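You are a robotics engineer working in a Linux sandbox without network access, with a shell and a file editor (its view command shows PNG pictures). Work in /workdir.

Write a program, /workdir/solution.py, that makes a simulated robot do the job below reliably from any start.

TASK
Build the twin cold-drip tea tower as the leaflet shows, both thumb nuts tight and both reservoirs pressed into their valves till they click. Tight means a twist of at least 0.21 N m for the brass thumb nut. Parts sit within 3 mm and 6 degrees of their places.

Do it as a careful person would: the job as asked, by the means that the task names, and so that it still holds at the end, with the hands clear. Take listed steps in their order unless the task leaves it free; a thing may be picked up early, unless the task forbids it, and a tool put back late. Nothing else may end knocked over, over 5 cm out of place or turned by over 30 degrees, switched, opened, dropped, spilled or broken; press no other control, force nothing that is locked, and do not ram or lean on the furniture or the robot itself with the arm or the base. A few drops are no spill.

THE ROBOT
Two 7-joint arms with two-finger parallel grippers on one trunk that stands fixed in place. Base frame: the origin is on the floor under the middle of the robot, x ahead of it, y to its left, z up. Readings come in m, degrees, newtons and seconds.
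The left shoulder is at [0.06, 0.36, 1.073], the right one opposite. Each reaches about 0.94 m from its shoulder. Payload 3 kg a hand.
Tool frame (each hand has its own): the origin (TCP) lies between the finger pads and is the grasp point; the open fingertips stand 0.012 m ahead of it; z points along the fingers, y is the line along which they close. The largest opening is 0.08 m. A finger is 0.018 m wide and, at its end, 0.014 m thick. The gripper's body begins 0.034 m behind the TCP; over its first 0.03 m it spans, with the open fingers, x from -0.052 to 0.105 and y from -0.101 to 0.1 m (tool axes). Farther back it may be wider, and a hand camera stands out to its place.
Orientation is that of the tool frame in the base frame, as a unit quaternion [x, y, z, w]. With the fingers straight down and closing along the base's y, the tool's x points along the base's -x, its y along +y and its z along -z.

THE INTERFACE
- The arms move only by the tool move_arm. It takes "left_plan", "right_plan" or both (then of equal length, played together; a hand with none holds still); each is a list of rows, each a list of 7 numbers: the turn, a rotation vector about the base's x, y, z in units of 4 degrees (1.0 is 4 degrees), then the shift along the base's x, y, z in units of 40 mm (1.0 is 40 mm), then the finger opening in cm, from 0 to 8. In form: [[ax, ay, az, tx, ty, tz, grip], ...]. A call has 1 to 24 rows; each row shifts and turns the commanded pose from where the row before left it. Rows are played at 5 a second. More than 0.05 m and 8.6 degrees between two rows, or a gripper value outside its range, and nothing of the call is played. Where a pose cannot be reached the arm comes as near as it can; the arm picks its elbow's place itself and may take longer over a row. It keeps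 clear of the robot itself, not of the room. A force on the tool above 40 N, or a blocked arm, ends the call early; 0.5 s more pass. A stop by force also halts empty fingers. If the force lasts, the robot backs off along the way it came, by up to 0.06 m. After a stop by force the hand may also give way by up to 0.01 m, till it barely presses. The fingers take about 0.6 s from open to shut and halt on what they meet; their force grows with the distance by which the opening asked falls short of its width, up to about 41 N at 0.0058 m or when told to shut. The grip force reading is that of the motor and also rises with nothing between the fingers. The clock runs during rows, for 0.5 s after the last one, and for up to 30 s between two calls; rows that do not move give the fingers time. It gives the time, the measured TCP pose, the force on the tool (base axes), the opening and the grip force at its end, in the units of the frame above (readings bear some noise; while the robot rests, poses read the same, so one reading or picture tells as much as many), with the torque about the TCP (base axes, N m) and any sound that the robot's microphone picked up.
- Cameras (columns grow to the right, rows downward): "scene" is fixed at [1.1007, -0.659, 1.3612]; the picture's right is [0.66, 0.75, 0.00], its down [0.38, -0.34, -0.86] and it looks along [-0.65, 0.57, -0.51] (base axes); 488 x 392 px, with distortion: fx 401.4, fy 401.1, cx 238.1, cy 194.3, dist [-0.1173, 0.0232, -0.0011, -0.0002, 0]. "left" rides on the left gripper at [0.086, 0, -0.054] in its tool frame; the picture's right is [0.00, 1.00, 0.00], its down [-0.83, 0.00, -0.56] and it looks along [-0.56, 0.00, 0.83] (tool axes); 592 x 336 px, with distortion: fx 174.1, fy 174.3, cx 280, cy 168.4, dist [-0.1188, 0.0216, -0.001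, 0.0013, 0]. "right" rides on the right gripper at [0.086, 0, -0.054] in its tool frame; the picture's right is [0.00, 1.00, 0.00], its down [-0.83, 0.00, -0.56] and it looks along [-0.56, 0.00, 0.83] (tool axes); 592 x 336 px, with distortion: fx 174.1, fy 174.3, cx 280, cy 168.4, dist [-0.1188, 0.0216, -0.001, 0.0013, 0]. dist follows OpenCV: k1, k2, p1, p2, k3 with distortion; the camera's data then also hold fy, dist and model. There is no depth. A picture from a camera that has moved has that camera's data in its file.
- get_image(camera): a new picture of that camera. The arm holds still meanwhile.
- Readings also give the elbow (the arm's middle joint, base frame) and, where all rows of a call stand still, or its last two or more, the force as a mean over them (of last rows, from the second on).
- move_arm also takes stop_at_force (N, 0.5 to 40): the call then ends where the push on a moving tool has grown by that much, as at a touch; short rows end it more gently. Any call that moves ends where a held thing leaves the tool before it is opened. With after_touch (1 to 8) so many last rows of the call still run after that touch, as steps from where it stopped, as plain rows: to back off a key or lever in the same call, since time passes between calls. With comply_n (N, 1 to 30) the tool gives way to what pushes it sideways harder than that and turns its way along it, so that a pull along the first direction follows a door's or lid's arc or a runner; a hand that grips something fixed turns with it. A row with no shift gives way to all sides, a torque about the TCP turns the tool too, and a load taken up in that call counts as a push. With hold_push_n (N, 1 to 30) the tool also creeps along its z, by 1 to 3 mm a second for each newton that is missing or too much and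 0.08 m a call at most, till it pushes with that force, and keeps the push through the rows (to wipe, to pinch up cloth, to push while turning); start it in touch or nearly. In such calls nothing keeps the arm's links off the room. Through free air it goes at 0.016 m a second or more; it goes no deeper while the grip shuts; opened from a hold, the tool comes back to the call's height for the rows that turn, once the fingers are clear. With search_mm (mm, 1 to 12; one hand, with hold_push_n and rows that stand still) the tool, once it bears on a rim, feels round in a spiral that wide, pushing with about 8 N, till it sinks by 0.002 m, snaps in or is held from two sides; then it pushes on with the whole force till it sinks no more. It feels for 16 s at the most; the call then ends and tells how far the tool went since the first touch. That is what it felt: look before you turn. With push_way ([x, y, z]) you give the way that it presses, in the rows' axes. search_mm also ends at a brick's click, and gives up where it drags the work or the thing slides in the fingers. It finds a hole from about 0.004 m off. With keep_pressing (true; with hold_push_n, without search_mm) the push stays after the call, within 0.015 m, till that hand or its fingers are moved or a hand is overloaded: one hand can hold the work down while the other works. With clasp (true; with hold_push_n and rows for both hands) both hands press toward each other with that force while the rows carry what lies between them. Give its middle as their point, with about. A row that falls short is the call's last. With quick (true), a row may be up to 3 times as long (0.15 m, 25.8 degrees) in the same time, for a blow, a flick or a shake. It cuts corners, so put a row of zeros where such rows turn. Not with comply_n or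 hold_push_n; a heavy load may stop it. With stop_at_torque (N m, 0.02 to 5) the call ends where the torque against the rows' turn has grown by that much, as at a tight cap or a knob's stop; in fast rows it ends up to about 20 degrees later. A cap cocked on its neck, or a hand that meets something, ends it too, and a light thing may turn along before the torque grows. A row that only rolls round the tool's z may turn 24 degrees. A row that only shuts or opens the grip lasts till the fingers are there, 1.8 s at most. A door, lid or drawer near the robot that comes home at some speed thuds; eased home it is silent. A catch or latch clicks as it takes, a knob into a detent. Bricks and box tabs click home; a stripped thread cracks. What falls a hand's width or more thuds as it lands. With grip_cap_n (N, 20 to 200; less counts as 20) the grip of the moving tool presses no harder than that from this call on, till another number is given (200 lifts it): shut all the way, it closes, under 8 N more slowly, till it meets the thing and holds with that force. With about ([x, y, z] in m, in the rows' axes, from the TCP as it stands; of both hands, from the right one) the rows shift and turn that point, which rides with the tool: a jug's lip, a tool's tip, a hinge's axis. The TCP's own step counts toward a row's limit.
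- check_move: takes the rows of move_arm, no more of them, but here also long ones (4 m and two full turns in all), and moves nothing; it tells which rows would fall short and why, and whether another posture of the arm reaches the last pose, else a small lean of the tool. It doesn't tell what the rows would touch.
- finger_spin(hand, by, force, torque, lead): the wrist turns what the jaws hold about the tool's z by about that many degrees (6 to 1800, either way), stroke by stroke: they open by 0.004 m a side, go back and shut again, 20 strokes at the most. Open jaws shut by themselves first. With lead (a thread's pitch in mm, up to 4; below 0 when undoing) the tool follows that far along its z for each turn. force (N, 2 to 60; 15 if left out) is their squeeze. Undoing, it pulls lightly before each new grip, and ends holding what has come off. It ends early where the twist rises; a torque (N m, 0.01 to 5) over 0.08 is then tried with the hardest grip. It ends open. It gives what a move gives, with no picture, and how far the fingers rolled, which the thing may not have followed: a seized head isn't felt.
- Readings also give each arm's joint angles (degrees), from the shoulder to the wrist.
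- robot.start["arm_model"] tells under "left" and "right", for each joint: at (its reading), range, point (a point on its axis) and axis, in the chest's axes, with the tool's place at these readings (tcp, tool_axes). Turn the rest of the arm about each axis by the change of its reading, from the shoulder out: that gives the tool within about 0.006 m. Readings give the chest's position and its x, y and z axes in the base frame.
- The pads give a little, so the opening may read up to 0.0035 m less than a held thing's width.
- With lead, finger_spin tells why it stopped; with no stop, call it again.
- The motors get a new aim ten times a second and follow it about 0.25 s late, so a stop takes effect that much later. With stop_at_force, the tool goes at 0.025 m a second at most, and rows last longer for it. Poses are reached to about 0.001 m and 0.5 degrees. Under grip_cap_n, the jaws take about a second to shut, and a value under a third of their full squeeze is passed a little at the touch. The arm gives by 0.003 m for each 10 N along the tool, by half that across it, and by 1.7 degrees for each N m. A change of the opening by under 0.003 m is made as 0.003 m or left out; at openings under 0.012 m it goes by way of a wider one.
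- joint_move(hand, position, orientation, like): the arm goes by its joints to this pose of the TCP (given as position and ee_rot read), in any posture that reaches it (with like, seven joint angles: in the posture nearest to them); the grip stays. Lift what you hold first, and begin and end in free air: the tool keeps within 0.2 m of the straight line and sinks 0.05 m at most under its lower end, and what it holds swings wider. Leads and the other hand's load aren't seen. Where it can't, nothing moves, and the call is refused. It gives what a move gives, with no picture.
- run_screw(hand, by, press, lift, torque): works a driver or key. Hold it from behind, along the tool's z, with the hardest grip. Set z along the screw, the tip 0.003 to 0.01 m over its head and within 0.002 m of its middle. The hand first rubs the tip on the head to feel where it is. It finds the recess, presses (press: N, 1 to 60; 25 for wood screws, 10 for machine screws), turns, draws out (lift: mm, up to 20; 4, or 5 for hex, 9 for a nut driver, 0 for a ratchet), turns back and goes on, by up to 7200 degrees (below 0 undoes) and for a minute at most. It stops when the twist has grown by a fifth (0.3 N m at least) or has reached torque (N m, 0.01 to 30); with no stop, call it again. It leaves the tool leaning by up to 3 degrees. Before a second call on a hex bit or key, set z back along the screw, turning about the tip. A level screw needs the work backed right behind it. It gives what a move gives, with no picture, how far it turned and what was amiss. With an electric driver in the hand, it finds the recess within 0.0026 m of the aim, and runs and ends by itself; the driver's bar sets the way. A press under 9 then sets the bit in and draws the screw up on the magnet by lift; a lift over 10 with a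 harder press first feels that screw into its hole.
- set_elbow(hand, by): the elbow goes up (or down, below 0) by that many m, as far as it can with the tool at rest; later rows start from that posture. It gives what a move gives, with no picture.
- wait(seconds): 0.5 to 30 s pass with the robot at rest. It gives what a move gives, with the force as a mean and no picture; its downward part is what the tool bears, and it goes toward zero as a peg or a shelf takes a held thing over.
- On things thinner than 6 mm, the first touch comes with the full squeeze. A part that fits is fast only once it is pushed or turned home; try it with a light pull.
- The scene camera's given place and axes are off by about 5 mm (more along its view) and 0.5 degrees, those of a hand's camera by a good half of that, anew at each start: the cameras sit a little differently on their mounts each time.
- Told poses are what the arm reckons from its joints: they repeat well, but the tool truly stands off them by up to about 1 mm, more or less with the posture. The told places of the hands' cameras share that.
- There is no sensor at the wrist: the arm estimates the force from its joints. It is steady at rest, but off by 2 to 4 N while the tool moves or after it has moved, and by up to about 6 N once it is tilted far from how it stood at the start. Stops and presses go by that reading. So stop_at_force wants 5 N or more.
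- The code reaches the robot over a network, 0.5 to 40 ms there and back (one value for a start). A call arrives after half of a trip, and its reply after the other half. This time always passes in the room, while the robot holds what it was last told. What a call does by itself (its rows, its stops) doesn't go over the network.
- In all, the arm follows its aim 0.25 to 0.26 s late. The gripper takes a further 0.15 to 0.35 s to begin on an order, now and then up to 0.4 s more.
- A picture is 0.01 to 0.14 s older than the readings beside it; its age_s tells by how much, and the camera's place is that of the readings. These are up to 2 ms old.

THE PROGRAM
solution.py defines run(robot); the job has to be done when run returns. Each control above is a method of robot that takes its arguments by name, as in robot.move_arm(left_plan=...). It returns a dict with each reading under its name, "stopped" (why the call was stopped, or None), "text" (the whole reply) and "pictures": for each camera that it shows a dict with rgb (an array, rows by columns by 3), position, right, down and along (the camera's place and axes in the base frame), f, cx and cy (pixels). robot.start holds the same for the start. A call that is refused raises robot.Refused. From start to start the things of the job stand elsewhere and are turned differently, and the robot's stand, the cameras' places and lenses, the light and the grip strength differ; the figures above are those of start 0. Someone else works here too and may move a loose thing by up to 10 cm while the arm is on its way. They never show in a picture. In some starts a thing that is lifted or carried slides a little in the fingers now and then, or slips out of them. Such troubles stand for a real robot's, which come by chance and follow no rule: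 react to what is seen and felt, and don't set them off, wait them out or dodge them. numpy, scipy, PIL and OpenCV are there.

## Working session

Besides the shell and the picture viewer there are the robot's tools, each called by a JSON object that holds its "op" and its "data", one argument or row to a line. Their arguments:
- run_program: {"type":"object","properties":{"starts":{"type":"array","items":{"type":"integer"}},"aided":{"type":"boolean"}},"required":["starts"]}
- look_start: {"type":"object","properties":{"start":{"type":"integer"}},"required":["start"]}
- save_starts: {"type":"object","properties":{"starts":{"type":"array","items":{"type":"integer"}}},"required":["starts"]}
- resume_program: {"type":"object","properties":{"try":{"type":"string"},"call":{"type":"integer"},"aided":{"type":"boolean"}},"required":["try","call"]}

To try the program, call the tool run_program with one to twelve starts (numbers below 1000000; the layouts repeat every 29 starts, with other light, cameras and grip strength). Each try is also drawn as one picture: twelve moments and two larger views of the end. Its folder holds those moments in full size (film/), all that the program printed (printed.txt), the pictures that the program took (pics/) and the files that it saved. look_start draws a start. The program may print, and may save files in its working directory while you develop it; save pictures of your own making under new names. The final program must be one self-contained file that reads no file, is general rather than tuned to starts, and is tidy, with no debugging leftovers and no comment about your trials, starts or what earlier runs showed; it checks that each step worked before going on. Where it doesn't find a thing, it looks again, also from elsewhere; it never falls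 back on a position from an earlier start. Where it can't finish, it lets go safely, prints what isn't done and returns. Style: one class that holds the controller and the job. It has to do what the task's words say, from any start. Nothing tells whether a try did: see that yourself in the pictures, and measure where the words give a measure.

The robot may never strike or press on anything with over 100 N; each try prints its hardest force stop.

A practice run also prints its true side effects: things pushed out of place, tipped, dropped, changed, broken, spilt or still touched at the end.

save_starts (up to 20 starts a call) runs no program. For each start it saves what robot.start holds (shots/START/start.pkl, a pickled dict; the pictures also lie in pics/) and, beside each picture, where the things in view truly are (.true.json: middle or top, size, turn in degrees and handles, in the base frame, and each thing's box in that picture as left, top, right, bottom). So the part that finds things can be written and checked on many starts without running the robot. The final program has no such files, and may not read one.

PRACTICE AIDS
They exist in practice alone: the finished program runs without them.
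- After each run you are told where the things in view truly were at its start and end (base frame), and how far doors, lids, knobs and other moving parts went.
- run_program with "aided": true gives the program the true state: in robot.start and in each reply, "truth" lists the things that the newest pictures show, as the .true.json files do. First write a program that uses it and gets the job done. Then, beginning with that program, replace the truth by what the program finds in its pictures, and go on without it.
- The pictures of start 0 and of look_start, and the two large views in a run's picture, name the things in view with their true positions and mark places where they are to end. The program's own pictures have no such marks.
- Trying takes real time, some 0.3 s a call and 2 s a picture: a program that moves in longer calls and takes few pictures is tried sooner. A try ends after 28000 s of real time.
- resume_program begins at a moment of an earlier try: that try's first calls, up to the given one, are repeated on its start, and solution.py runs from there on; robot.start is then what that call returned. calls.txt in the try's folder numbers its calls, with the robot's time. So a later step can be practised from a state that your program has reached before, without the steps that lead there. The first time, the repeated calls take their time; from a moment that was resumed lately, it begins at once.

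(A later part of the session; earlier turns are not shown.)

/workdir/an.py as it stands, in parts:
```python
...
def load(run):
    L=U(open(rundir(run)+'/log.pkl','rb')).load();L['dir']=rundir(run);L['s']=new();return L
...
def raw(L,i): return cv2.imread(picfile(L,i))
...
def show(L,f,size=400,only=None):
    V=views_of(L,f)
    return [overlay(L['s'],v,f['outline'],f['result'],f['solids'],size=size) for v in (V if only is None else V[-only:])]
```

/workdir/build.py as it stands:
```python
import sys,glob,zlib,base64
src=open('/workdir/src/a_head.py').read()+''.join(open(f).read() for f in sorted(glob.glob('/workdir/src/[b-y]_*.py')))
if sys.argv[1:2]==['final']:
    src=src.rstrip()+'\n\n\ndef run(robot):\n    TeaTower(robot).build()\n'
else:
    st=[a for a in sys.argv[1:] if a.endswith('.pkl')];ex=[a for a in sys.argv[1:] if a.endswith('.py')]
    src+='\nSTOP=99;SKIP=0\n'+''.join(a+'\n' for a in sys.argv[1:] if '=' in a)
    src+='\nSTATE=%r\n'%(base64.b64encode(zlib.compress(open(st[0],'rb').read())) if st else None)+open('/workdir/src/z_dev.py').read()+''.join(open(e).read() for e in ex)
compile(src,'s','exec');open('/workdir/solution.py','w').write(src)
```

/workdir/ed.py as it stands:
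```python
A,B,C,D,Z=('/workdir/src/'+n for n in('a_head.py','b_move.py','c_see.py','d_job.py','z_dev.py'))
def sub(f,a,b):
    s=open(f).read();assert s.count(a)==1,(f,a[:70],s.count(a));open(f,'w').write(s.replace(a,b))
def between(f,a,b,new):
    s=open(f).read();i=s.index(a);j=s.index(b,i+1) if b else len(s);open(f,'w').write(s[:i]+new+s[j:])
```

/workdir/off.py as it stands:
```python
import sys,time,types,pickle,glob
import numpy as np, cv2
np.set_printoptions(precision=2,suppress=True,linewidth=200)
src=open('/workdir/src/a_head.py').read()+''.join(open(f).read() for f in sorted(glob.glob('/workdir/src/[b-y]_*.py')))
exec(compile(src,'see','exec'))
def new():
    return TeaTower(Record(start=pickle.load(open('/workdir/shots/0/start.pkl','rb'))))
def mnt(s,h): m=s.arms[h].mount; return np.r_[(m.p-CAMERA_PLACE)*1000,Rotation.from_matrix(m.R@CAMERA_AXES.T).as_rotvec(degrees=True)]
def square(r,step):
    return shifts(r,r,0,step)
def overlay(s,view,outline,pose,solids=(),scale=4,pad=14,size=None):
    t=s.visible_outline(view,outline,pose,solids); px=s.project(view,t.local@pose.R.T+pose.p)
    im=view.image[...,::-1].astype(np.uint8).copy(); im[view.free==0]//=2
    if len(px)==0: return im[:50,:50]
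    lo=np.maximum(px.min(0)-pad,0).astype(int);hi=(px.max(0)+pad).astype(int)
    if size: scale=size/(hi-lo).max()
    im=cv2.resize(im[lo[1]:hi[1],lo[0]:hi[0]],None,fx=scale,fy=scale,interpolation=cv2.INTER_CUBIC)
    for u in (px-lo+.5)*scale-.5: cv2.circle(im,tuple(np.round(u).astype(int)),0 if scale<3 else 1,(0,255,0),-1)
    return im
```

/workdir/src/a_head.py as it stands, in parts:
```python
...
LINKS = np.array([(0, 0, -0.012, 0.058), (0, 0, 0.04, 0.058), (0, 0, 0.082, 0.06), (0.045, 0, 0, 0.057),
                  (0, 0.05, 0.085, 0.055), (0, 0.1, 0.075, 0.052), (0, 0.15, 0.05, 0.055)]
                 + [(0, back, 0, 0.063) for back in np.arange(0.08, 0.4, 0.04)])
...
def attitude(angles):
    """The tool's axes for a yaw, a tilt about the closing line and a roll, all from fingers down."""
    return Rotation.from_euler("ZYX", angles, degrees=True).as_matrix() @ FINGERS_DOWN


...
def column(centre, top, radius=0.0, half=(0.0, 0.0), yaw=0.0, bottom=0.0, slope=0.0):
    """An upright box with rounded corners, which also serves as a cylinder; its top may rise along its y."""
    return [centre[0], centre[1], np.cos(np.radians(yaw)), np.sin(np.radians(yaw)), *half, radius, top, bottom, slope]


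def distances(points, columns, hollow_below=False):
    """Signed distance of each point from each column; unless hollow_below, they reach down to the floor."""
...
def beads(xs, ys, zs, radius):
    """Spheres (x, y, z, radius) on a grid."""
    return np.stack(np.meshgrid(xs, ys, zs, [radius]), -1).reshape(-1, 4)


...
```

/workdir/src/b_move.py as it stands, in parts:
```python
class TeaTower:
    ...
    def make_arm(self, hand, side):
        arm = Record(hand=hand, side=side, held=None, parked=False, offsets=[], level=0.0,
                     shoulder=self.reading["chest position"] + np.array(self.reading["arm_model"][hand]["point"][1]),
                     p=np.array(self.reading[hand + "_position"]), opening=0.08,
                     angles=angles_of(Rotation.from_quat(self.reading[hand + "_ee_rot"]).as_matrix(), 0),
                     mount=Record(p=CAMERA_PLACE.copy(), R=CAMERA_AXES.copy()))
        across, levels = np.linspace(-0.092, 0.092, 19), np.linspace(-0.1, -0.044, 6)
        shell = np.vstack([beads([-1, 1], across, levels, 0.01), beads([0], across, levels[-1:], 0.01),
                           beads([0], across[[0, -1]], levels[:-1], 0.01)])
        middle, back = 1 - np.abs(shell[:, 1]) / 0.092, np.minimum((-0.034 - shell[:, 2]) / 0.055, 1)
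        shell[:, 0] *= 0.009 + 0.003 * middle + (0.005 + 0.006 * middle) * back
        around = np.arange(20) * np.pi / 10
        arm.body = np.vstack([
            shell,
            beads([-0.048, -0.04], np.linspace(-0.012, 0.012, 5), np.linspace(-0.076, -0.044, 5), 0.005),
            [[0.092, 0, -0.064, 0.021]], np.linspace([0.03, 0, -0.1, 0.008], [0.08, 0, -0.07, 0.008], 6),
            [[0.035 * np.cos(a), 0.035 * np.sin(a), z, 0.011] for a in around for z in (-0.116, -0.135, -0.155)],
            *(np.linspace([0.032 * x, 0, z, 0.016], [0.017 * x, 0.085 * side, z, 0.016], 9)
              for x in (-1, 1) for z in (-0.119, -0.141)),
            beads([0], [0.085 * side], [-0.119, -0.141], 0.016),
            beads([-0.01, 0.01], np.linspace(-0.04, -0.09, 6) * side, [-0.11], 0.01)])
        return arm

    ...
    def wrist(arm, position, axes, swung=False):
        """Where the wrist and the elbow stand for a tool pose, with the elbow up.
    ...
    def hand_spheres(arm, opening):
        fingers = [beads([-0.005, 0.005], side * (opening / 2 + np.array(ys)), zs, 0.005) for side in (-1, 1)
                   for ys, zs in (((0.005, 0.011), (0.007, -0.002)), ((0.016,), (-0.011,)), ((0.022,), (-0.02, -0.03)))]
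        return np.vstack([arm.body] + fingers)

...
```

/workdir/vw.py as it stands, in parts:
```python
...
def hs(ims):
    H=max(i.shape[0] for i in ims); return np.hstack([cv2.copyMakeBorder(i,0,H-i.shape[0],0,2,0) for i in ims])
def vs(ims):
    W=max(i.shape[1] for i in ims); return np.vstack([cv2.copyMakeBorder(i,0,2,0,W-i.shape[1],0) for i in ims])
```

{"op": "run_program", "data": {
  "starts": [0,9],
  "aided": true
}}

```text
start 0: the program ran to its end; ended at 110 s after 85 calls; force stops 0; side effects: none; picture: runs/038_start0/film.png
truly, at the start (base frame, m): tower base middle [0.512, -0.06, 0.865], turned 2.0 degrees; tower shelf middle [0.553, 0.146, 0.759], turned -1.0 degrees; glass beaker middle [0.308, -0.19, 0.773], turned 11.0 degrees; amber brew glass middle [0.53, 0.05, 0.791], turned 2.0 degrees; white filter middle [0.386, -0.223, 0.772], turned -7.0 degrees; brass spacer middle [0.689, -0.034, 0.786], turned 0.0 degrees; black drip valve middle [0.44, 0.048, 0.77], turned 2.0 degrees; wooden lid middle [0.333, 0.064, 0.754], turned -79.0 degrees; tower shelf middle [0.555, 0.232, 0.759], turned -1.0 degrees; glass beaker middle [0.673, -0.205, 0.773], turned -126.0 degrees; amber brew glass middle [0.623, 0.05, 0.791], turned -3.0 degrees; white filter middle [0.836, -0.026, 0.772], turned 119.0 degrees; brass spacer middle [0.783, -0.106, 0.786], turned -17.0 degrees; black drip valve middle [0.713, 0.046, 0.77], turned -3.0 degrees; wooden lid middle [0.371, 0.205, 0.754], turned -9.0 degrees; brass thumb nut middle [0.475, -0.206, 0.748], turned 32.0 degrees
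truly, at the end (base frame, m): tower base middle [0.512, -0.06, 0.865], turned 2.0 degrees; tower shelf middle [0.552, 0.145, 0.759], turned -1.0 degrees; glass beaker middle [0.308, -0.19, 0.773], turned 11.0 degrees; amber brew glass middle [0.53, 0.05, 0.791], turned 2.0 degrees; white filter middle [0.386, -0.223, 0.772], turned -7.0 degrees; brass spacer middle [0.689, -0.034, 0.786], turned 0.0 degrees; black drip valve middle [0.44, 0.048, 0.77], turned 2.0 degrees; wooden lid middle [0.333, 0.064, 0.754], turned -79.0 degrees; tower shelf middle [0.555, 0.232, 0.759], turned -1.0 degrees; glass beaker middle [0.673, -0.205, 0.773], turned -126.0 degrees; amber brew glass middle [0.623, 0.05, 0.791], turned -3.0 degrees; white filter middle [0.836, -0.026, 0.772], turned 119.0 degrees; brass spacer middle [0.783, -0.106, 0.786], turned -17.0 degrees; black drip valve middle [0.713, 0.046, 0.77], turned -3.0 degrees; wooden lid middle [0.371, 0.205, 0.754], turned -9.0 degrees; brass thumb nut middle [0.475, -0.206, 0.748], turned 32.0 degrees
 -0.01 -0.  ] q0.90 n338
     is_there     #49 p [309.6 -56.1 823.1] d [0.  0.1 0.3] [ 0.02 -0.02 -0.  ] q0.90 n219
   lower #51 846.8->816.8 at 816.8  F [0.6, 0.1, 4.2] M [0.0, 0.22, 0.17] w76.0
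     is_there     #52 p [309.6 -56.3 823.2] d [-0.  -0.1  0.3] [ 0.04 -0.03 -0.  ] q0.95 n196
   fingers 0.0 -> 55.4 gf 41.2
     grip         #54 p [ 4.6  0.6 -4.8] d [-0.   0.6 -0.4] [0.03 0.14 0.02] q0.85 n134
   lower #55 816.6->851.6 at 852.1  F [0.2, 2.0, 1.8] M [-0.22, 0.19, -0.14] w55.4
   untwist #60 left [38.7, 16.6, -24.7, 98.7, 1.8, 51.0, 20.2] -> [20.4, 15.5, -4.1, 98.2, -6.3, 51.8, 25.4] [0.2148, 0.3089, 1.3561]
     check_grip   #62 p [ 4.6  0.6 -4.8] d [-0.  0. -0.] [-0. -0. -0.] q0.94 n138
     check_grip   #62 p [ 4.6  0.6 -4.8] d [-0.  0. -0.] [-0.01 -0.02 -0.  ] q0.94 n137
   grip #62 [ 4.6  0.6 -4.8] tilt 48.0 w55.4
   fingers 80.0 -> 79.9 gf 0.1
     find_tower   #85 p [514.  -59.4 765.7] d [ 0.1  0.3 -0.3] [ 0.02 -0.04 -0.02] q0.87 n1467
     find_tower   #85 p [514.  -59.4 765.7] d [-2.  -1.4 -0.3] [ 0.02 -0.04  1.59] q0.87 n1443
     find_tower   #85 p [548.1 -58.9 765.8] d [ 0.1 -0.9 -0.2] [0.04 0.   1.52] q0.44 n775
     find_tower   #85 p [483.9 -59.9 765.7] d [-2.1  0.1 -0.3] [ 0.03 -0.   -2.39] q0.44 n674
SURVEY #85 tower [514.  -59.4 766. ] 1.59 lid(335,66|0.83) lid(372,207|0.81) rese(728,-103|0.60) rese~(681,155|0.54) valv(714,48|0.92) valv(442,49|0.89) nut(561,-183|0.93) nut(476,-205|0.93) shel(556,233|1.00) shel(554,147|0.99) spac(691,-33|0.92) spac(785,-105|0.86) filt(838,-24|0.94) filt(387,-223|0.87) brew(624,52|0.64) brew(532,52|0.60) beak(674,-204|0.65) beak(310,-189|0.63)
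 mount left [-3.5  -0.18  3.54] [ 0.44  0.08 -0.5 ]
 mount right [-1.17  3.61 -1.12] [ 0.11  0.06 -0.05]
Traceback (most recent call last):
  File "solution.py", line 1881, in run
    if 'experiment' in globals(): experiment(d,tag)
                                  ~~~~~~~~~~^^^^^^^
  File "solution.py", line 1918, in experiment
    d.survey();d.snap(('setback',))
               ~~~~~~^^^^^^^^^^^^^^
  File "solution.py", line 1800, in snap
    pickle.dump(dict(n=s.robot.n,vars=v,reading={k:x for k,x in s.reading.items() if k not in('pictures','truth')},tag=tag),open('state_%03d.pkl'%s.robot.n,'wb'))
    ~~~~~~~~~~~^^^^^^^^^^^^^^^^^^^^^^^^^^^^^^^^^^^^^^^^^^^^^^^^^^^^^^^^^^^^^^^^^^^^^^^^^^^^^^^^^^^^^^^^^^^^^^^^^^^^^^^^^^^^^^^^^^^^^^^^^^^^^^^^^^^^^^^^^^^^^^^^^^^
AttributeError: Can't get local object 'experiment.<locals>.<lambda>'
END #85 t110 real243 filled 0

start 9: the program ran to its end; ended at 113 s after 85 calls; force stops 0; side effects: none; picture: runs/038_start9/film.png
truly, at the start (base frame, m): tower base middle [0.513, -0.061, 0.865], turned 1.0 degrees; tower shelf middle [0.65, 0.158, 0.759], turned -7.0 degrees; glass beaker middle [0.292, -0.128, 0.773], turned -2.0 degrees; amber brew glass middle [0.529, 0.043, 0.791], turned 0.0 degrees; white filter middle [0.418, -0.196, 0.772], turned -167.0 degrees; brass spacer middle [0.676, -0.043, 0.786], turned -5.0 degrees; black drip valve middle [0.439, 0.043, 0.77], turned 0.0 degrees; wooden lid middle [0.442, 0.207, 0.754], turned -61.0 degrees; tower shelf middle [0.661, 0.243, 0.759], turned -7.0 degrees; glass beaker middle [0.801, 0.058, 0.773], turned 89.0 degrees; amber brew glass middle [0.612, 0.047, 0.791], turned 4.0 degrees; white filter middle [0.654, -0.209, 0.772], turned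 -151.0 degrees; brass spacer middle [0.746, -0.044, 0.786], turned 6.0 degrees; black drip valve middle [0.702, 0.053, 0.77], turned 4.0 degrees; wooden lid middle [0.339, 0.213, 0.754], turned -156.0 degrees; brass thumb nut middle [0.541, -0.165, 0.748], turned 12.0 degrees
truly, at the end (base frame, m): tower base middle [0.513, -0.061, 0.865], turned 2.0 degrees; tower shelf middle [0.65, 0.158, 0.759], turned -7.0 degrees; glass beaker middle [0.292, -0.128, 0.773], turned -2.0 degrees; amber brew glass middle [0.529, 0.043, 0.791], turned 0.0 degrees; white filter middle [0.418, -0.196, 0.772], turned -167.0 degrees; brass spacer middle [0.676, -0.043, 0.786], turned -5.0 degrees; black drip valve middle [0.439, 0.043, 0.77], turned 0.0 degrees; wooden lid middle [0.442, 0.207, 0.754], turned -61.0 degrees; tower shelf middle [0.661, 0.243, 0.759], turned -7.0 degrees; glass beaker middle [0.801, 0.058, 0.773], turned 89.0 degrees; amber brew glass middle [0.332, 0.07, 0.767], turned 20.0 degrees; white filter middle [0.654, -0.209, 0.772], turned -151.0 degrees; brass spacer middle [0.746, -0.044, 0.786], turned 6.0 degrees; black drip valve middle [0.702, 0.053, 0.77], turned 4.0 degrees; wooden lid middle [0.339, 0.213, 0.754], turned -156.0 degrees; brass thumb nut middle [0.541, -0.165, 0.748], turned 12.0 degrees
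53.4
   untwist #59 left [30.1, -10.2, 20.1, 122.7, -7.0, 97.1, -19.1] -> [49.3, -9.8, 2.0, 123.1, -9.0, 97.2, -16.7] [0.076, 0.3369, 1.3979]
  !TRUTH #61 brew glass [0.317, 0.105, 0.808] tilt 48 off 2
     check_grip   #61 p [-2.1  0.1 -4.6] d [-0.  0. -0.] [-0.01 -0.02  0.  ] q0.63 n126
     check_grip   #61 p [-3.3 -0.  -3.4] d [-1.3 -0.2  1.2] [ 0.04  0.59 -0.01] q0.72 n145
   grip #61 [-2.   0.1 -4.6] tilt 48.1 w53.4 true-belief [-1.5 -1.2 -0.2] tilt 48
   #62 move_arm: the left wrist leant on something, up to 28 N
   #63 move_arm: the left wrist leant on something, up to 29 N
   fingers 80.0 -> 80.0 gf 0.0
   #64 move_arm: the left wrist leant on something, up to 20 N
   untwist #68 left [30.9, -27.5, -14.1, 134.4, -7.2, 82.9, -2.7] -> [20.0, -26.7, -5.0, 134.6, -3.6, 82.5, -6.7] [-0.0021, 0.3901, 1.392]
  !TRUTH #72 brew glass [0.332, 0.07, 0.767] tilt 90 off 49
     find_tower   #85 p [512.9 -59.6 765.3] d [ 0.1 -0.  -0.7] [0.03 0.01 0.17] q0.79 n1316
     find_tower   #85 p [513.  -59.7 765.3] d [-1.   0.3 -0.7] [0.04 0.01 1.64] q0.80 n1305
     find_tower   #85 p [541.  -59.7 765.5] d [-5.  -1.7 -0.5] [0.05 0.   1.54] q0.40 n660
     find_tower   #85 p [668.1 271.6 766.1] d [4.1 5.6 0.1] [-0.    0.01 -2.09] q0.22 n392
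SURVEY #85 tower [513.  -59.7 766. ] 1.64 lid(339,215|0.75) lid(442,209|0.84) rese(298,-25|0.60) rese(696,-104|0.60) valv(702,55|0.85) valv(440,45|0.86) nut(541,-164|0.85) nut(734,-219|0.77) shel(661,245|1.00) shel(650,159|1.00) spac(745,-42|0.90) spac(676,-41|0.79) filt(655,-207|0.89) filt(418,-195|0.80) brew(530,45|0.50) brew~(347,32|0.53) beak(800,60|0.75) beak(292,-127|0.60)
 mount left [-4.09 -3.73  2.01] [-0.05 -0.15 -0.07]
 mount right [ 3.22  1.49 -6.31] [-0.56 -0.03  0.03]
Traceback (most recent call last):
  File "solution.py", line 1881, in run
    if 'experiment' in globals(): experiment(d,tag)
                                  ~~~~~~~~~~^^^^^^^
  File "solution.py", line 1918, in experiment
    d.survey();d.snap(('setback',))
               ~~~~~~^^^^^^^^^^^^^^
  File "solution.py", line 1800, in snap
    pickle.dump(dict(n=s.robot.n,vars=v,reading={k:x for k,x in s.reading.items() if k not in('pictures','truth')},tag=tag),open('state_%03d.pkl'%s.robot.n,'wb'))
    ~~~~~~~~~~~^^^^^^^^^^^^^^^^^^^^^^^^^^^^^^^^^^^^^^^^^^^^^^^^^^^^^^^^^^^^^^^^^^^^^^^^^^^^^^^^^^^^^^^^^^^^^^^^^^^^^^^^^^^^^^^^^^^^^^^^^^^^^^^^^^^^^^^^^^^^^^^^^^^
AttributeError: Can't get local object 'experiment.<locals>.<lambda>'
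END #85 t113 real261 filled 0
```

```bash
cd /workdir; sed -i "s/;d.snap(('setback',))//" ex_end.py; grep -n "snap" ex_end.py; grep -n "TAKE" runs/038_start*/printed.txt; python - <<'E'
from an import *
L=load('038_start9')
for l in L['log']:
    if l['what']=='look' and l['id']==61: print(l['got'],l['joints'],l['elbow'])
for c in L['calls']:
    if c[0] in (62,63,64): print(c[0],c[3]['left_position'],c[3]['left_wrist_force'],c[3]['left_elbow'],c[3]['left_joint angles'],c[3]['t'])
E
ls runs/038_start9/film
```

```text
runs/038_start0/printed.txt:10:TAKE #40 t47 real108 reservoir left [310. -55. 821.] tilt 32 along 0 aside 0 roll 0 yaws -107 6 gap 4.8 spot [716. 178. 809.]
runs/038_start9/printed.txt:11:TAKE #41 t52 real119 brew glass left [612.  49. 831.] tilt -16 along 0 aside 0 roll 0 yaws -29 -69 gap 4.3 spot [329.  77. 806.]
(array([0.33, 0.08, 0.83]), array([-69.09,  31.97,  -0.08])) [47.0, 15.2, 3.1, 137.1, -12.3, 58.9, -9.5] [0.1679, 0.2379, 1.356]
62 [0.3277, 0.0777, 0.8055] [0.3, 0.8, -1.9] [0.1779, 0.2199, 1.3431] [49.6, 19.5, 0.5, 136.2, -12.3, 54.8, -9.3] 93.0
63 [0.3276, 0.078, 0.8055] [-0.7, 0.4, -1.7] [0.1779, 0.2199, 1.3431] [49.7, 19.6, 0.5, 136.2, -12.5, 55.1, -9.1] 94.3
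64 [0.3275, 0.0799, 0.8436] [-1.3, -0.2, -1.8] [0.16, 0.2409, 1.3601] [49.3, 13.9, 1.0, 137.0, -11.7, 60.2, -10.2] 95.8
00_0s.png
01_17s.png
02_22s.png
03_35s.png
04_40s.png
05_52s.png
06_67s.png
07_79s.png
08_84s.png
09_97s.png
10_103s.png
11_113s.png
```

View /workdir/runs/038_start9/film.png

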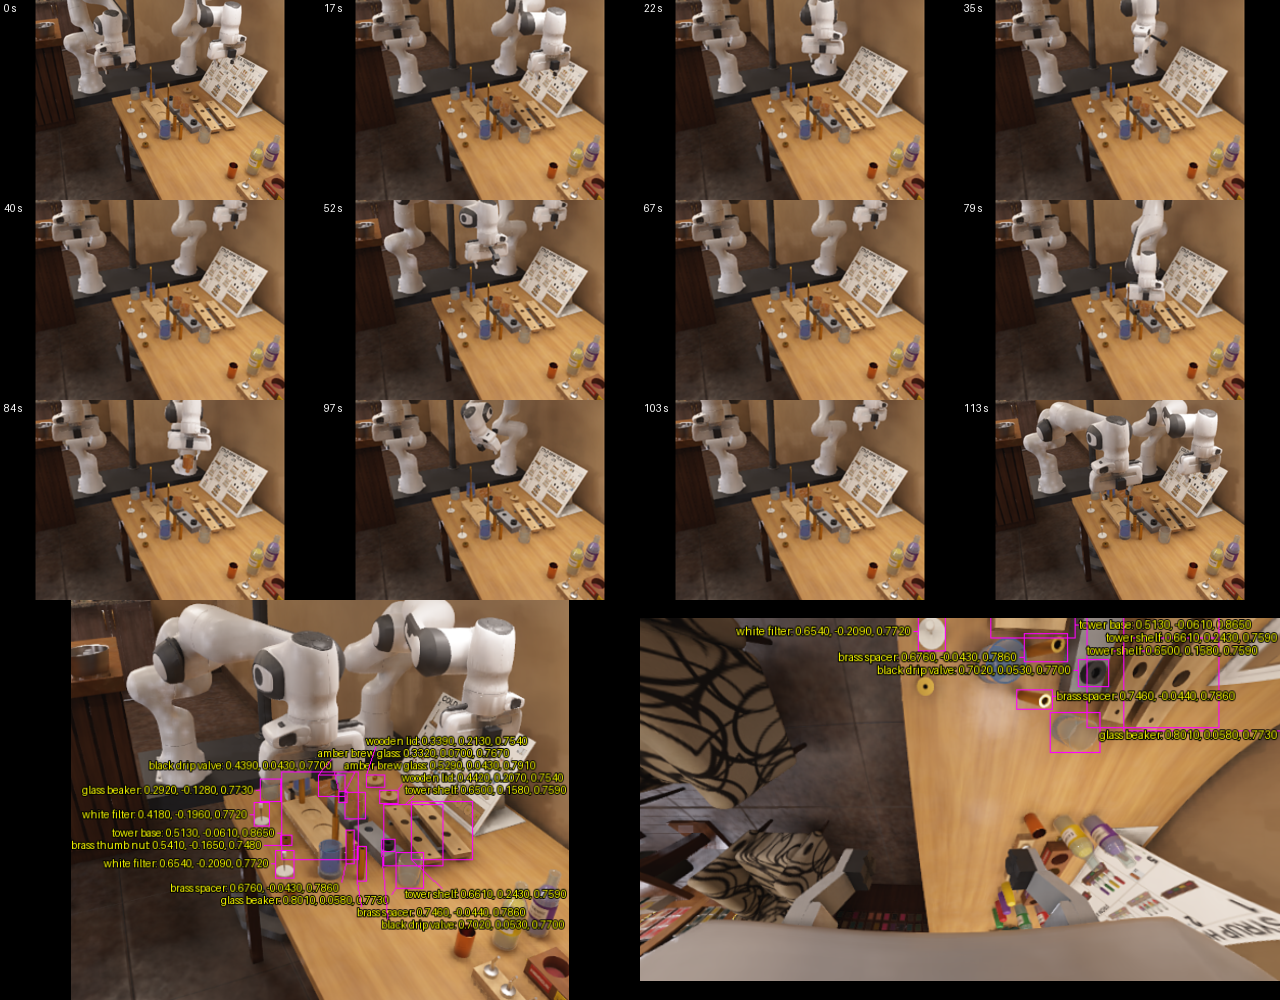

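```bash
cd /workdir; cat fk.py | head -40; cat t_blk.py | head -40; python - <<'E'
from an import *
s=new();arm=s.arms['left'];p=np.array([0.3277,0.0777,0.8055]);ax=attitude([-69.09,31.97,0])
rod=column([0.513-0.112*np.cos(0.025),-0.061-0.112*np.sin(0.025)],0.99,0.004)
hand=s.hand_spheres(arm,0.06);c=hand[:,:3]@ax.T+p;d=distances(c,[rod])[:,0]-hand[:,3];print('hand',d.min()*1e3,hand[d.argmin()]*1e3)
for sw in (False,True):
    w=s.wrist(arm,p,ax,sw);c=w.centre+LINKS[:,:3]@[w.out,-w.forearm,-arm.side*w.left];d=distances(c,[rod])[:,0]-LINKS[:,3];print(sw,d*1e3,w.centre*1e3,w.out,w.elbow*1e3)
print('rod top in tool',(np.array([rod[0],rod[1],0.99])-p)@ax*1e3,(np.array([rod[0],rod[1],0.95])-p)@ax*1e3)
E
```

```text
from an import *
ST=pickle.load(open('/workdir/shots/0/start.pkl','rb'))
def fk(h,q,ST=ST):
    M=ST['arm_model'][h];R=np.eye(3);t=np.array(ST['chest position'],float);P=[];A=[]
    for at,p,a,x in zip(M['at'],M['point'],M['axis'],q):
        p=np.array(p);P.append(R@p+t);A.append(R@np.array(a));r=turn(np.array(a)*np.radians(x-at));t=t+R@(p-r@p);R=R@r
    return np.array(P),np.array(A),R@np.array(M['tcp'])+t,R
if __name__=='__main__':
    print(ST['arm_model'])
    for q,rod in (([23.7, 57.3, 7.4, 68.5, -9.1, 38.1, 4.3],(0.622,-0.066,0.99)),([9.4, 39.1, 23.2, 103.7, -21.8, 34.1, -2.8],(0.479,0.007,0.99))):
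        P,A,t,R=fk('left',q);print(P.round(3),A,t.round(3))
        d=np.array(rod)-P[5];print('rod in link5: along forearm',(d@A[4]*1000).round(),'j6 axis',(d@A[5]*1000).round(),'third',(d@np.cross(A[4],A[5])*1000).round())
from an import *
for run in sys.argv[1:]:
    L=load(run);C=L['calls'];print(run)
    for k,c in enumerate(C):
        if c[3]['stopped'] and 'blocked' in c[3]['stopped']:
            h='left' if 'left' in c[3]['stopped'] else 'right'
            for d in C[k-1:k+1]:
                r=d[3];print('  ',d[0],d[1],'p',r[h+'_position'],angles_of(Rotation.from_quat(r[h+'_ee_rot']).as_matrix(),0).round(),'elbow',r[h+'_elbow'],'j',r[h+'_joint angles'],'B' if d is c else '')
hand 33.582094997167594 [ -33.29   10.82 -155.     11.  ]
False [ 70.44  78.93  96.26  28.85 132.57 168.98 202.37 127.62 162.89 199.53 237.02 275.09 313.56 352.32 391.29] [ 320.84   35.23 1026.28] [ 0.52 -0.68 -0.51] [ 175.17  216.55 1342.81]
True [ 69.56  79.36  97.53  28.43 135.57 172.63 205.31 127.49 162.89 199.61 237.18 275.3  313.81 352.6  391.61] [ 327.23   39.06 1027.08] [ 0.45 -0.72 -0.52] [ 177.68  218.61 1342.82]
rod top in tool [ -36.65   18.   -240.36] [ -57.83   18.   -206.43]
```

```bash
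cd /workdir; python - <<'E'
from ed import *
sub(B,'''            *(np.linspace([0.032 * x''','''            beads([0], [0], np.linspace(-0.185, -0.245, 4), 0.046),
            *(np.linspace([0.032 * x''')
E
python build.py ex_end.py && echo built; export OMP_NUM_THREADS=1; nohup python t_plan.py $(seq 0 28) > /tmp/reh.txt 2>&1 &
```

```text
built
```

{"op": "run_program", "data": {
  "starts": [0,9],
  "aided": true
}}

```text
start 0: the program ran to its end; ended at 196 s after 132 calls; force stops 0; side effects: none; picture: runs/039_start0/film.png
truly, at the start (base frame, m): tower base middle [0.512, -0.06, 0.865], turned 2.0 degrees; tower shelf middle [0.553, 0.146, 0.759], turned -1.0 degrees; glass beaker middle [0.308, -0.19, 0.773], turned 11.0 degrees; amber brew glass middle [0.53, 0.05, 0.791], turned 2.0 degrees; white filter middle [0.386, -0.223, 0.772], turned -7.0 degrees; brass spacer middle [0.689, -0.034, 0.786], turned 0.0 degrees; black drip valve middle [0.44, 0.048, 0.77], turned 2.0 degrees; wooden lid middle [0.333, 0.064, 0.754], turned -79.0 degrees; tower shelf middle [0.555, 0.232, 0.759], turned -1.0 degrees; glass beaker middle [0.673, -0.205, 0.773], turned -126.0 degrees; amber brew glass middle [0.623, 0.05, 0.791], turned -3.0 degrees; white filter middle [0.836, -0.026, 0.772], turned 119.0 degrees; brass spacer middle [0.783, -0.106, 0.786], turned -17.0 degrees; black drip valve middle [0.713, 0.046, 0.77], turned -3.0 degrees; wooden lid middle [0.371, 0.205, 0.754], turned -9.0 degrees; brass thumb nut middle [0.475, -0.206, 0.748], turned 32.0 degrees
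truly, at the end (base frame, m): tower base middle [0.512, -0.06, 0.865], turned 2.0 degrees; tower shelf middle [0.546, 0.14, 0.759], turned -5.0 degrees; glass beaker middle [0.308, -0.19, 0.773], turned 11.0 degrees; amber brew glass middle [0.53, 0.05, 0.791], turned 2.0 degrees; white filter middle [0.386, -0.223, 0.772], turned -7.0 degrees; brass spacer middle [0.689, -0.034, 0.786], turned 0.0 degrees; black drip valve middle [0.44, 0.048, 0.77], turned 2.0 degrees; wooden lid middle [0.333, 0.064, 0.754], turned -79.0 degrees; tower shelf middle [0.555, 0.232, 0.759], turned -1.0 degrees; glass beaker middle [0.673, -0.205, 0.773], turned -126.0 degrees; amber brew glass middle [0.623, 0.05, 0.791], turned -3.0 degrees; white filter middle [0.836, -0.026, 0.772], turned 119.0 degrees; brass spacer middle [0.783, -0.106, 0.786], turned -17.0 degrees; black drip valve middle [0.713, 0.046, 0.77], turned -3.0 degrees; wooden lid middle [0.371, 0.205, 0.754], turned -9.0 degrees; brass thumb nut middle [0.475, -0.206, 0.748], turned 32.0 degrees
6, 0.3, 2.9] M [0.07, 0.03, 0.14] w65.9
   fingers 77.0 -> 77.0 gf 0.0
RIGHT (np.float64(0.024221503883600233), namespace(tilt=-20, along=0.0335, aside=0.0, roll=0, depth=0.026000000000000002, quarter=90, opening=0.08, cost=0.024))
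TAKE #108 t158 real360 reservoir left [840. 105. 768.] tilt -20 along 34 aside 0 roll 0 yaws -30 -210 gap 24.2 spot [760. 215. 768.]
     approach.locate #112 p [831.2 110.  764.9] d [-8.5  5.  -3.1] [-0.03 -0.01  1.48] q0.80 n149
     is_there     #112 p [831.4 109.8 764.5] d [ 0.1 -0.1 -0.3] [ 0. -0. -0.] q0.81 n150
     approach.locate #114 p [831.5 110.1 766.9] d [0.3 0.1 2. ] [ 0.17 -0.1   0.38] q0.62 n297
     is_there     #114 p [831.8 109.7 767.2] d [ 0.3 -0.4  0.3] [-0.01  0.01 -0.09] q0.74 n236
   lower #116 821.4->791.4 at 791.5  F [1.0, 1.8, 3.1] M [-0.16, 0.14, 0.08] w79.9
     is_there     #117 p [832.4 109.2 766.9] d [ 0.9 -0.9 -0. ] [-0.03  0.01 -0.  ] q0.63 n207
   fingers 0.0 -> 65.5 gf 40.7
     grip         #119 p [ -0.9 -33.7  26.5] d [-1.3 -0.2  0.3] [0.58 0.01 0.05] q0.67 n187
   lower #120 791.6->826.6 at 826.3  F [0.0, 2.0, 2.0] M [-0.16, 0.17, -0.01] w65.5
   untwist #125 left [3.4, 49.4, 19.1, 42.4, -3.4, 106.7, -146.7] -> [7.0, 49.1, 10.8, 41.9, 2.3, 106.8, -148.7] [0.3481, 0.3091, 1.2189]
     check_grip   #128 p [ -0.9 -33.8  26.5] d [ 0. -0.  0.] [-0.  0. -0.] q0.71 n165
     check_grip   #128 p [ -0.8 -33.7  25.8] d [ 0.1  0.1 -0.7] [ 0.01 11.31 -0.  ] q0.52 n117
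   grip #128 [ -0.9 -33.7  26.5] tilt 89.5 w65.5
   home 792.6
   lower #130 798.6->780.6 at 791.5 TOUCH F [-0.6, 2.1, 4.8] M [-0.1, -0.01, 0.22] w65.5
   fingers 77.0 -> 76.3 gf 0.1
Traceback (most recent call last):
  File "solution.py", line 1882, in run
    if 'experiment' in globals(): experiment(d,tag)
                                  ~~~~~~~~~~^^^^^^^
  File "solution.py", line 1934, in experiment
    d.free_hands();d.look(P.arm)
    ~~~~~~~~~~~~^^
  File "solution.py", line 1869, in free_hands
    s.snap(('setback',));return super().free_hands()
    ~~~~~~^^^^^^^^^^^^^^
  File "solution.py", line 1801, in snap
    pickle.dump(dict(n=s.robot.n,vars=v,reading={k:x for k,x in s.reading.items() if k not in('pictures','truth')},tag=tag),open('state_%03d.pkl'%s.robot.n,'wb'))
    ~~~~~~~~~~~^^^^^^^^^^^^^^^^^^^^^^^^^^^^^^^^^^^^^^^^^^^^^^^^^^^^^^^^^^^^^^^^^^^^^^^^^^^^^^^^^^^^^^^^^^^^^^^^^^^^^^^^^^^^^^^^^^^^^^^^^^^^^^^^^^^^^^^^^^^^^^^^^^^
AttributeError: Can't get local object 'experiment.<locals>.<lambda>'
END #132 t196 real455 filled 0

start 9: the program ran to its end; ended at 163 s after 112 calls; force stops 0; side effects: none; picture: runs/039_start9/film.png
truly, at the start (base frame, m): tower base middle [0.513, -0.061, 0.865], turned 1.0 degrees; tower shelf middle [0.65, 0.158, 0.759], turned -7.0 degrees; glass beaker middle [0.292, -0.128, 0.773], turned -2.0 degrees; amber brew glass middle [0.529, 0.043, 0.791], turned 0.0 degrees; white filter middle [0.418, -0.196, 0.772], turned -167.0 degrees; brass spacer middle [0.676, -0.043, 0.786], turned -5.0 degrees; black drip valve middle [0.439, 0.043, 0.77], turned 0.0 degrees; wooden lid middle [0.442, 0.207, 0.754], turned -61.0 degrees; tower shelf middle [0.661, 0.243, 0.759], turned -7.0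 degrees; glass beaker middle [0.801, 0.058, 0.773], turned 89.0 degrees; amber brew glass middle [0.612, 0.047, 0.791], turned 4.0 degrees; white filter middle [0.654, -0.209, 0.772], turned -151.0 degrees; brass spacer middle [0.746, -0.044, 0.786], turned 6.0 degrees; black drip valve middle [0.702, 0.053, 0.77], turned 4.0 degrees; wooden lid middle [0.339, 0.213, 0.754], turned -156.0 degrees; brass thumb nut middle [0.541, -0.165, 0.748], turned 12.0 degrees
truly, at the end (base frame, m): tower base middle [0.513, -0.061, 0.865], turned 1.0 degrees; tower shelf middle [0.65, 0.158, 0.759], turned -7.0 degrees; glass beaker middle [0.292, -0.128, 0.773], turned -2.0 degrees; amber brew glass middle [0.418, 0.113, 0.767], turned 92.0 degrees; white filter middle [0.418, -0.196, 0.772], turned -167.0 degrees; brass spacer middle [0.676, -0.043, 0.786], turned -5.0 degrees; black drip valve middle [0.44, 0.043, 0.77], turned 0.0 degrees; wooden lid middle [0.442, 0.207, 0.754], turned -61.0 degrees; tower shelf middle [0.661, 0.243, 0.759], turned -7.0 degrees; glass beaker middle [0.801, 0.058, 0.773], turned 89.0 degrees; amber brew glass middle [0.612, 0.047, 0.791], turned 4.0 degrees; white filter middle [0.654, -0.209, 0.772], turned -151.0 degrees; brass spacer middle [0.746, -0.044, 0.786], turned 6.0 degrees; black drip valve middle [0.702, 0.053, 0.77], turned 4.0 degrees; wooden lid middle [0.339, 0.213, 0.754], turned -156.0 degrees; brass thumb nut middle [0.541, -0.165, 0.748], turned 12.0 degrees
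off 3
     is_there     #93 p [444.6 124.2 767.1] d [0.1 1.1 0.2] [-0.    0.01 -0.05] q0.34 n136
   fingers 0.0 -> 55.7 gf 36.3
  !TRUTH #95 brew glass [0.403, 0.128, 0.767] tilt 91 off 6
     grip         #95 p [ 1.2 27.9 24. ] d [ 1.3  0.4 -0.3] [0.28 0.01 0.67] q0.20 n67
   lower #96 787.8->822.8 at 822.9  F [-1.3, -0.2, -1.9] M [-0.02, 0.05, -0.23] w55.7
  !TRUTH #100 brew glass [0.32, 0.104, 0.791] tilt 92 off 4
     check_grip   #100 p [ 1.2 27.9 24. ] d [ 0. -0.  0.] [-0.  0.  0.] q0.19 n37
     check_grip   #100 p [ 5.5 28.  27. ] d [4.4 0.  3. ] [ 0.    0.66 -0.  ] q0.39 n77
     check_grip   #100 p [-3.4 27.9 32.6] d [ 3.  -0.  -4.4] [-0.    0.94  0.01] q0.31 n61
   !SLID #100 [ 5.5 28.  27. ] tilt 90.0 w55.7 true-belief [-1.1 -0.3 -0.2] tilt 92
   home 787.6
   lower #102 793.6->775.6 at 787.8 TOUCH F [-1.1, 0.4, -0.1] M [-0.09, -0.02, -0.1] w55.7
   fingers 65.0 -> 65.6 gf 0.1
  !TRUTH #105 brew glass [0.319, 0.106, 0.767] tilt 90 off 6
RIGHT (np.float64(0.010745432004332542), namespace(tilt=-58, along=0, aside=0.0, roll=0, depth=0.011, opening=0.074, quarter=0, cost=np.float64(0.0009000000000000006)))
TAKE #105 t154 real336 brew glass left [361. 100. 767.] tilt -58 along 0 aside 0 roll 0 yaws 0 -34 gap 10.7 spot [530.  46. 832.]
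     approach.locate #110 p [361.8 109.  766.2] d [ 0.8  9.  -0.8] [ 0.01 -0.86  0.34] q0.59 n96
     is_there     #110 p [361.9 109.  765.8] d [ 0.1  0.  -0.3] [ 0. -0. -0.] q0.58 n95
  !TRUTH #112 brew glass [0.418, 0.113, 0.767] tilt 90 off 97
     approach.locate #112 p [361.9 109.  766.2] d [ 0.1 -0.   0. ] [ 0.    0.05 -0.04] q0.24 n114
Traceback (most recent call last):
  File "solution.py", line 1882, in run
    if 'experiment' in globals(): experiment(d,tag)
                                  ~~~~~~~~~~^^^^^^^
  File "solution.py", line 1933, in experiment
    if P: d.take(P);d.set_down(P.arm,P.spot,P.put_yaw)
          ~~~~~~^^^
  File "solution.py", line 1356, in take
    self.grip(plan, self.tower_solids() + self.loose_solids(plan.part))
    ~~~~~~~~~^^^^^^^^^^^^^^^^^^^^^^^^^^^^^^^^^^^^^^^^^^^^^^^^^^^^^^^^^^
  File "solution.py", line 1362, in grip
    self.approach(plan, solids)
    ~~~~~~~~~~~~~^^^^^^^^^^^^^^
  File "solution.py", line 1851, in approach
    return super().approach(P,*a)
           ~~~~~~~~~~~~~~~~^^^^^^
  File "solution.py", line 1344, in approach
    raise Setback(f"the {part.kind} is not where it was")
<run_path>.Setback: the brew glass is not where it was
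END #112 t163 real355 filled 0
```

```bash
cd /workdir; cut -c1-230 runs/039_start0/printed.txt | sed -n '/^SURVEY #8/,/^RIGHT/p'; echo; cut -c1-230 runs/039_start9/printed.txt | sed -n '/^TAKE #4/,/^RIGHT/p' | grep -v find_tower; cat /tmp/reh.txt
```

```text
SURVEY #85 tower [514.  -59.3 766. ] 1.59 lid(335,65|0.83) lid(372,206|0.83) rese(727,-103|0.63) rese~(680,155|0.53) valv(714,48|0.91) valv(442,49|0.89) nut(561,-182|0.93) nut(477,-205|0.93) shel(556,233|0.99) shel(554,147|0.99) s
 mount left [-3.64 -0.34  3.85] [ 0.43  0.1  -0.52]
 mount right [-1.38  3.69 -1.17] [ 0.12  0.08 -0.08]
ENDWISE 0.013128216266632079 0.011292120218276977 namespace(tilt=-20, along=0.0335, aside=0.0, roll=0, depth=0.026000000000000002, quarter=90, opening=0.08, cost=0.024) -169.32743916813456 -120.00000000000001
TAKE #85 t110 real257 reservoir left [680. 155. 768.] tilt -20 along 34 aside 0 roll 0 yaws -79 -30 gap 13.1 spot [840. 105. 768.]
   untwist #89 left [-4.7, 21.1, 19.5, 99.2, 14.1, 53.5, -74.1] -> [7.0, 20.5, 6.2, 98.5, 19.9, 54.8, -77.3] [0.245, 0.328, 1.34]
     approach.locate #91 p [678.6 153.6 767.2] d [-1.1 -1.6 -0.6] [-0.05  0.31  0.03] q0.68 n106
     is_there     #91 p [678.6 153.5 767.1] d [ 0.  -0.  -0.1] [ 0. -0.  0.] q0.67 n106
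     approach.locate #93 p [678.5 154.  768.9] d [-0.1  0.5  1.7] [-0.14  0.28 -0.77] q0.53 n242
     is_there     #93 p [678.5 153.6 769. ] d [ 0.  -0.4  0.1] [ 0.   -0.02 -0.04] q0.56 n163
   lower #95 821.9->791.9 at 792.0  F [-0.8, 1.5, 2.1] M [-0.05, -0.12, 0.16] w79.9
     is_there     #96 p [678.3 153.5 768.9] d [-0.2 -0.6 -0. ] [ 0.   -0.03 -0.13] q0.42 n129
   fingers 0.0 -> 65.9 gf 40.7
     grip         #98 p [ -0.8 -34.3  25. ] d [-0.2 -0.8  0.7] [-0.2  -0.01  0.48] q0.44 n138
   lower #99 791.6->826.6 at 826.8  F [-1.1, 0.8, -1.0] M [-0.23, -0.18, 0.04] w65.9
  !TRUTH #103 shelf [0.546, 0.14, 0.759] tilt 0 off 11
     check_grip   #103 p [ -0.8 -34.2  25. ] d [-0.  0.  0.] [ 0.01 -0.   -0.  ] q0.49 n105
     check_grip   #103 p [ -1.7 -34.2  23.5] d [-0.9  0.1 -1.5] [-0.03  1.05  0.04] q0.46 n103
     check_grip   #103 p [ -0.8 -34.4  26.3] d [ -5.2  -0.1 -12.7] [  0.01 -10.74  -0.04] q0.50 n100
   grip #103 [ -0.8 -34.3  25. ] tilt 87.4 w65.9
   home 791.2
   lower #105 797.2->779.2 at 792.0 TOUCH F [1.6, 0.3, 2.9] M [0.07, 0.03, 0.14] w65.9
   fingers 77.0 -> 77.0 gf 0.0
RIGHT (np.float64(0.024221503883600233), namespace(tilt=-20, along=0.0335, aside=0.0, roll=0, depth=0.026000000000000002, quarter=90, opening=0.08, cost=0.024))

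TAKE #41 t50 real108 brew glass left [530.  46. 832.] tilt -16 along 0 aside 0 roll 0 yaws -34 -0 gap 4.3 spot [405. 120. 806.]
     approach.locate #47 p [529.4  45.6 832.4] d [-0.7  0.   0.4] [ 0.01  0.   -0.  ] q0.69 n122
     is_there     #47 p [529.3  45.7 832.7] d [-0.1  0.1  0.3] [0.01 0.   0.  ] q0.69 n124
     approach.locate #49 p [529.3  45.6 832.7] d [-0.   0.   0.3] [ 0.05  0.01 -0.  ] q0.69 n322
     is_there     #49 p [529.3  45.7 832.7] d [-0.  0.  0.] [ 0.03 -0.    0.  ] q0.67 n196
   lower #51 857.7->827.7 at 828.0  F [0.5, 0.4, -0.4] M [0.02, -0.03, -0.01] w73.9
     is_there     #52 p [529.7  45.4 832.5] d [ 0.3 -0.2 -0.2] [-0.04 -0.02 -0.  ] q0.67 n194
   fingers 0.0 -> 53.4 gf 36.2
     grip         #54 p [-2.2  0.6 -4.3] d [-0.1  0.6  0.1] [-0.02 -0.1   0.01] q0.72 n168
   lower #55 827.9->862.9 at 862.9  F [0.7, -0.7, -1.5] M [0.0, 0.0, -0.29] w53.4
  !TRUTH #59 brew glass [0.374, 0.118, 0.808] tilt 48 off 2
     check_grip   #59 p [-2.2  0.6 -4.3] d [0. 0. 0.] [ 0.    0.01 -0.  ] q0.65 n139
     check_grip   #59 p [-2.6  0.6 -3.7] d [-0.4  0.   0.6] [ 0.    0.59 -0.  ] q0.68 n150
   grip #59 [-2.2  0.6 -4.3] tilt 47.8 w53.4 true-belief [-0.2 -1.8  0.8] tilt 48
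   fingers 80.0 -> 80.0 gf 0.2
  !TRUTH #68 brew glass [0.402, 0.122, 0.767] tilt 90 off 38
SURVEY #81 tower [513.  -59.2 766. ] 1.53 lid(339,215|0.76) lid(442,209|0.87) rese(298,-25|0.60) rese(696,-104|0.60) valv(440,45|0.85) valv(702,55|0.81) nut(541,-163|0.85) nut(733,-219|0.76) shel(661,245|0.99) shel(650,160|0.99) s
 mount left [-4.38 -3.31  1.46] [-0.01 -0.11 -0.03]
 mount right [ 3.13  1.68 -6.62] [-0.53  0.    0.  ]
ENDWISE 0.005270175725221635 0.010745432004332542 namespace(tilt=30, along=0.0275, aside=0.0, roll=0, depth=0.025, quarter=-90, opening=0.075, cost=0.026000000000000002) 0.32210863130322087 -0.0
TAKE #81 t106 real236 brew glass left [444. 124. 769.] tilt 30 along 28 aside 0 roll 0 yaws -90 -90 gap 5.3 spot [361. 100. 767.]
   untwist #86 left [22.2, -5.2, 21.2, 128.4, -19.7, 78.6, -38.8] -> [35.6, -5.2, 8.1, 128.6, -20.6, 78.9, -38.2] [0.0961, 0.3199, 1.3951]
     approach.locate #88 p [444.3 124.1 766.6] d [ 0.5 -0.1 -2. ] [ 0.04 -1.54  1.01] q0.56 n92
     is_there     #88 p [444.2 124.1 766.1] d [-0.1 -0.  -0.5] [-0.   -0.    0.03] q0.59 n93
     approach.locate #90 p [444.5 123.2 766.9] d [ 0.2 -0.9  0.3] [ 0.    0.24 -0.52] q0.46 n206
     is_there     #90 p [444.5 123.  767.3] d [-0.1 -0.2  0.4] [-0.    0.01  0.04] q0.50 n144
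   lower #92 817.9->787.9 at 787.8  F [0.2, 0.1, -1.1] M [0.05, 0.09, -0.11] w74.9
  !TRUTH #93 brew glass [0.402, 0.125, 0.767] tilt 90 off 3
     is_there     #93 p [444.6 124.2 767.1] d [0.1 1.1 0.2] [-0.    0.01 -0.05] q0.34 n136
   fingers 0.0 -> 55.7 gf 36.3
  !TRUTH #95 brew glass [0.403, 0.128, 0.767] tilt 91 off 6
     grip         #95 p [ 1.2 27.9 24. ] d [ 1.3  0.4 -0.3] [0.28 0.01 0.67] q0.20 n67
   lower #96 787.8->822.8 at 822.9  F [-1.3, -0.2, -1.9] M [-0.02, 0.05, -0.23] w55.7
  !TRUTH #100 brew glass [0.32, 0.104, 0.791] tilt 92 off 4
     check_grip   #100 p [ 1.2 27.9 24. ] d [ 0. -0.  0.] [-0.  0.  0.] q0.19 n37
     check_grip   #100 p [ 5.5 28.  27. ] d [4.4 0.  3. ] [ 0.    0.66 -0.  ] q0.39 n77
     check_grip   #100 p [-3.4 27.9 32.6] d [ 3.  -0.  -4.4] [-0.    0.94  0.01] q0.31 n61
   !SLID #100 [ 5.5 28.  27. ] tilt 90.0 w55.7 true-belief [-1.1 -0.3 -0.2] tilt 92
   home 787.6
   lower #102 793.6->775.6 at 787.8 TOUCH F [-1.1, 0.4, -0.1] M [-0.09, -0.02, -0.1] w55.7
   fingers 65.0 -> 65.6 gf 0.1
  !TRUTH #105 brew glass [0.319, 0.106, 0.767] tilt 90 off 6
RIGHT (np.float64(0.010745432004332542), namespace(tilt=-58, along=0, aside=0.0, roll=0, depth=0.011, opening=0.074, quarter=0, cost=np.float64(0.0009000000000000006)))
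0  shel:l,t14,a5,s-5,r4 shallow,g3 filt:l,t-40,g6 shel:l,t0,a-5,s0,r0,g5 nut:r,t-8,g7 nut:r,t24,g7 T27
1  shel:l,t0,a35,s0,r0,g5 shel:l,t-16,a-45,s-5,r4 shallow,g6 nut:r,t32,g7 nut:r,t-32,g3 T26
2  shel:l,t10,a15,s0,r4 shallow,g4 shel:l,t0,a-5,s0,r0,g5 nut:r,t-16,g7 nut:r,t-24,g7 lid:l,t40,g11 T27
3  beak:l,t-40,g6 shel:l,t0,a25,s0,r0,g5 [@3 rese:r,t24,g14 [ 805. -125.]->[700.  41.]] [@3 nut:r,t-32,g3 [ 885. -149.]->[ 400. -180.]] spac:l,t-40,g10 shel:l,t16,a-5,s-11,r6 shallow,g4 nut:r,t24,g7 T72
4  beak:r,t34 shallow,g4 shel:l,t0,a35,s0,r0,g5 shel:l,t-22,a-45,s5,r-4 shallow,g6 nut:r,t24,g7 nut:r,t-24,g7 T26
5  shel:l,t0,a25,s0,r0,g5 shel:l,t0,a-5,s0,r0,g5 nut:r,t16,g7 nut:r,t-24,g7 T26
6  shel:l,t10,a25,s0,r0,g3 shel:l,t0,a-5,s0,r0,g5 nut:r,t-16,g7 nut:r,t32,g7 T24
7  shel:l,t20,a-5,s-5,r4,g3 [@5 shel:l,t-22,g20 [854.  96.]->[813. 114.]] shel:l,t0,a5,s0,r4,g31 nut:r,t-8,g7 nut:r,t-16,g7 T25
8  beak:r,t34 shallow,g4 shel:l,t0,a25,s0,r0,g5 shel:l,t0,a-15,s0,r0,g5 nut:r,t16,g7 lid:l,t40,g11 T23
9  shel:l,t0,a25,s0,r0,g5 shel:l,t0,a-5,s0,r0,g5 nut:r,t32,g7 T26
10  [@0 filt:r,t44,g3 [901. -43.]->[860. -60.]] shel:l,t0,a25,s0,r0,g5 shel:l,t14,a45,s-5,r6 shallow,g4 nut:r,t-24,g7 nut:r,t-24,g7 T39
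11  shel:l,t8,a25,s0,r4 shallow,g4 shel:l,t0,a-5,s0,r0,g5 nut:l,t24,g7 nut:r,t-24,g7 T23
12  shel:l,t0,a35,s0,r0,g5 [@5 rese:r,t16,g14 [ 742. -149.]->[581.  34.]] shel:l,t0,a-45,s0,r0,g5 nut:r,t48,g7 T116
13  shel:l,t0,a25,s0,r0,g5 shel:l,t0,a-5,s0,r0,g5 nut:r,t-16,g7 nut:r,t-24,g7 T24
```

```bash
cd /workdir; python - <<'E'
from an import *
ims=[]
for r,ids in (('039_start0',None),('039_start9',None)):
    L=load(r);row=[]
    for f in [f for f in L['log'] if f['what']=='fit' and f['views'][-1][0]>86 and f['by'] in('approach.locate','grip')][:5]:
        print(r,f['by'],f['views'][-1][0]);row+=show(L,f,320,1)
    ims.append(hs(row))
L=load('039_start9');ims.append(hs([raw(L,i) for i in (100,110,112)]))
cv2.imwrite('/tmp/m.png',vs(ims))
E
```

```text
039_start0 approach.locate 91
039_start0 approach.locate 93
039_start0 grip 98
039_start0 approach.locate 112
039_start0 approach.locate 114
039_start9 approach.locate 88
039_start9 approach.locate 90
039_start9 grip 95
039_start9 approach.locate 110
039_start9 approach.locate 112
```

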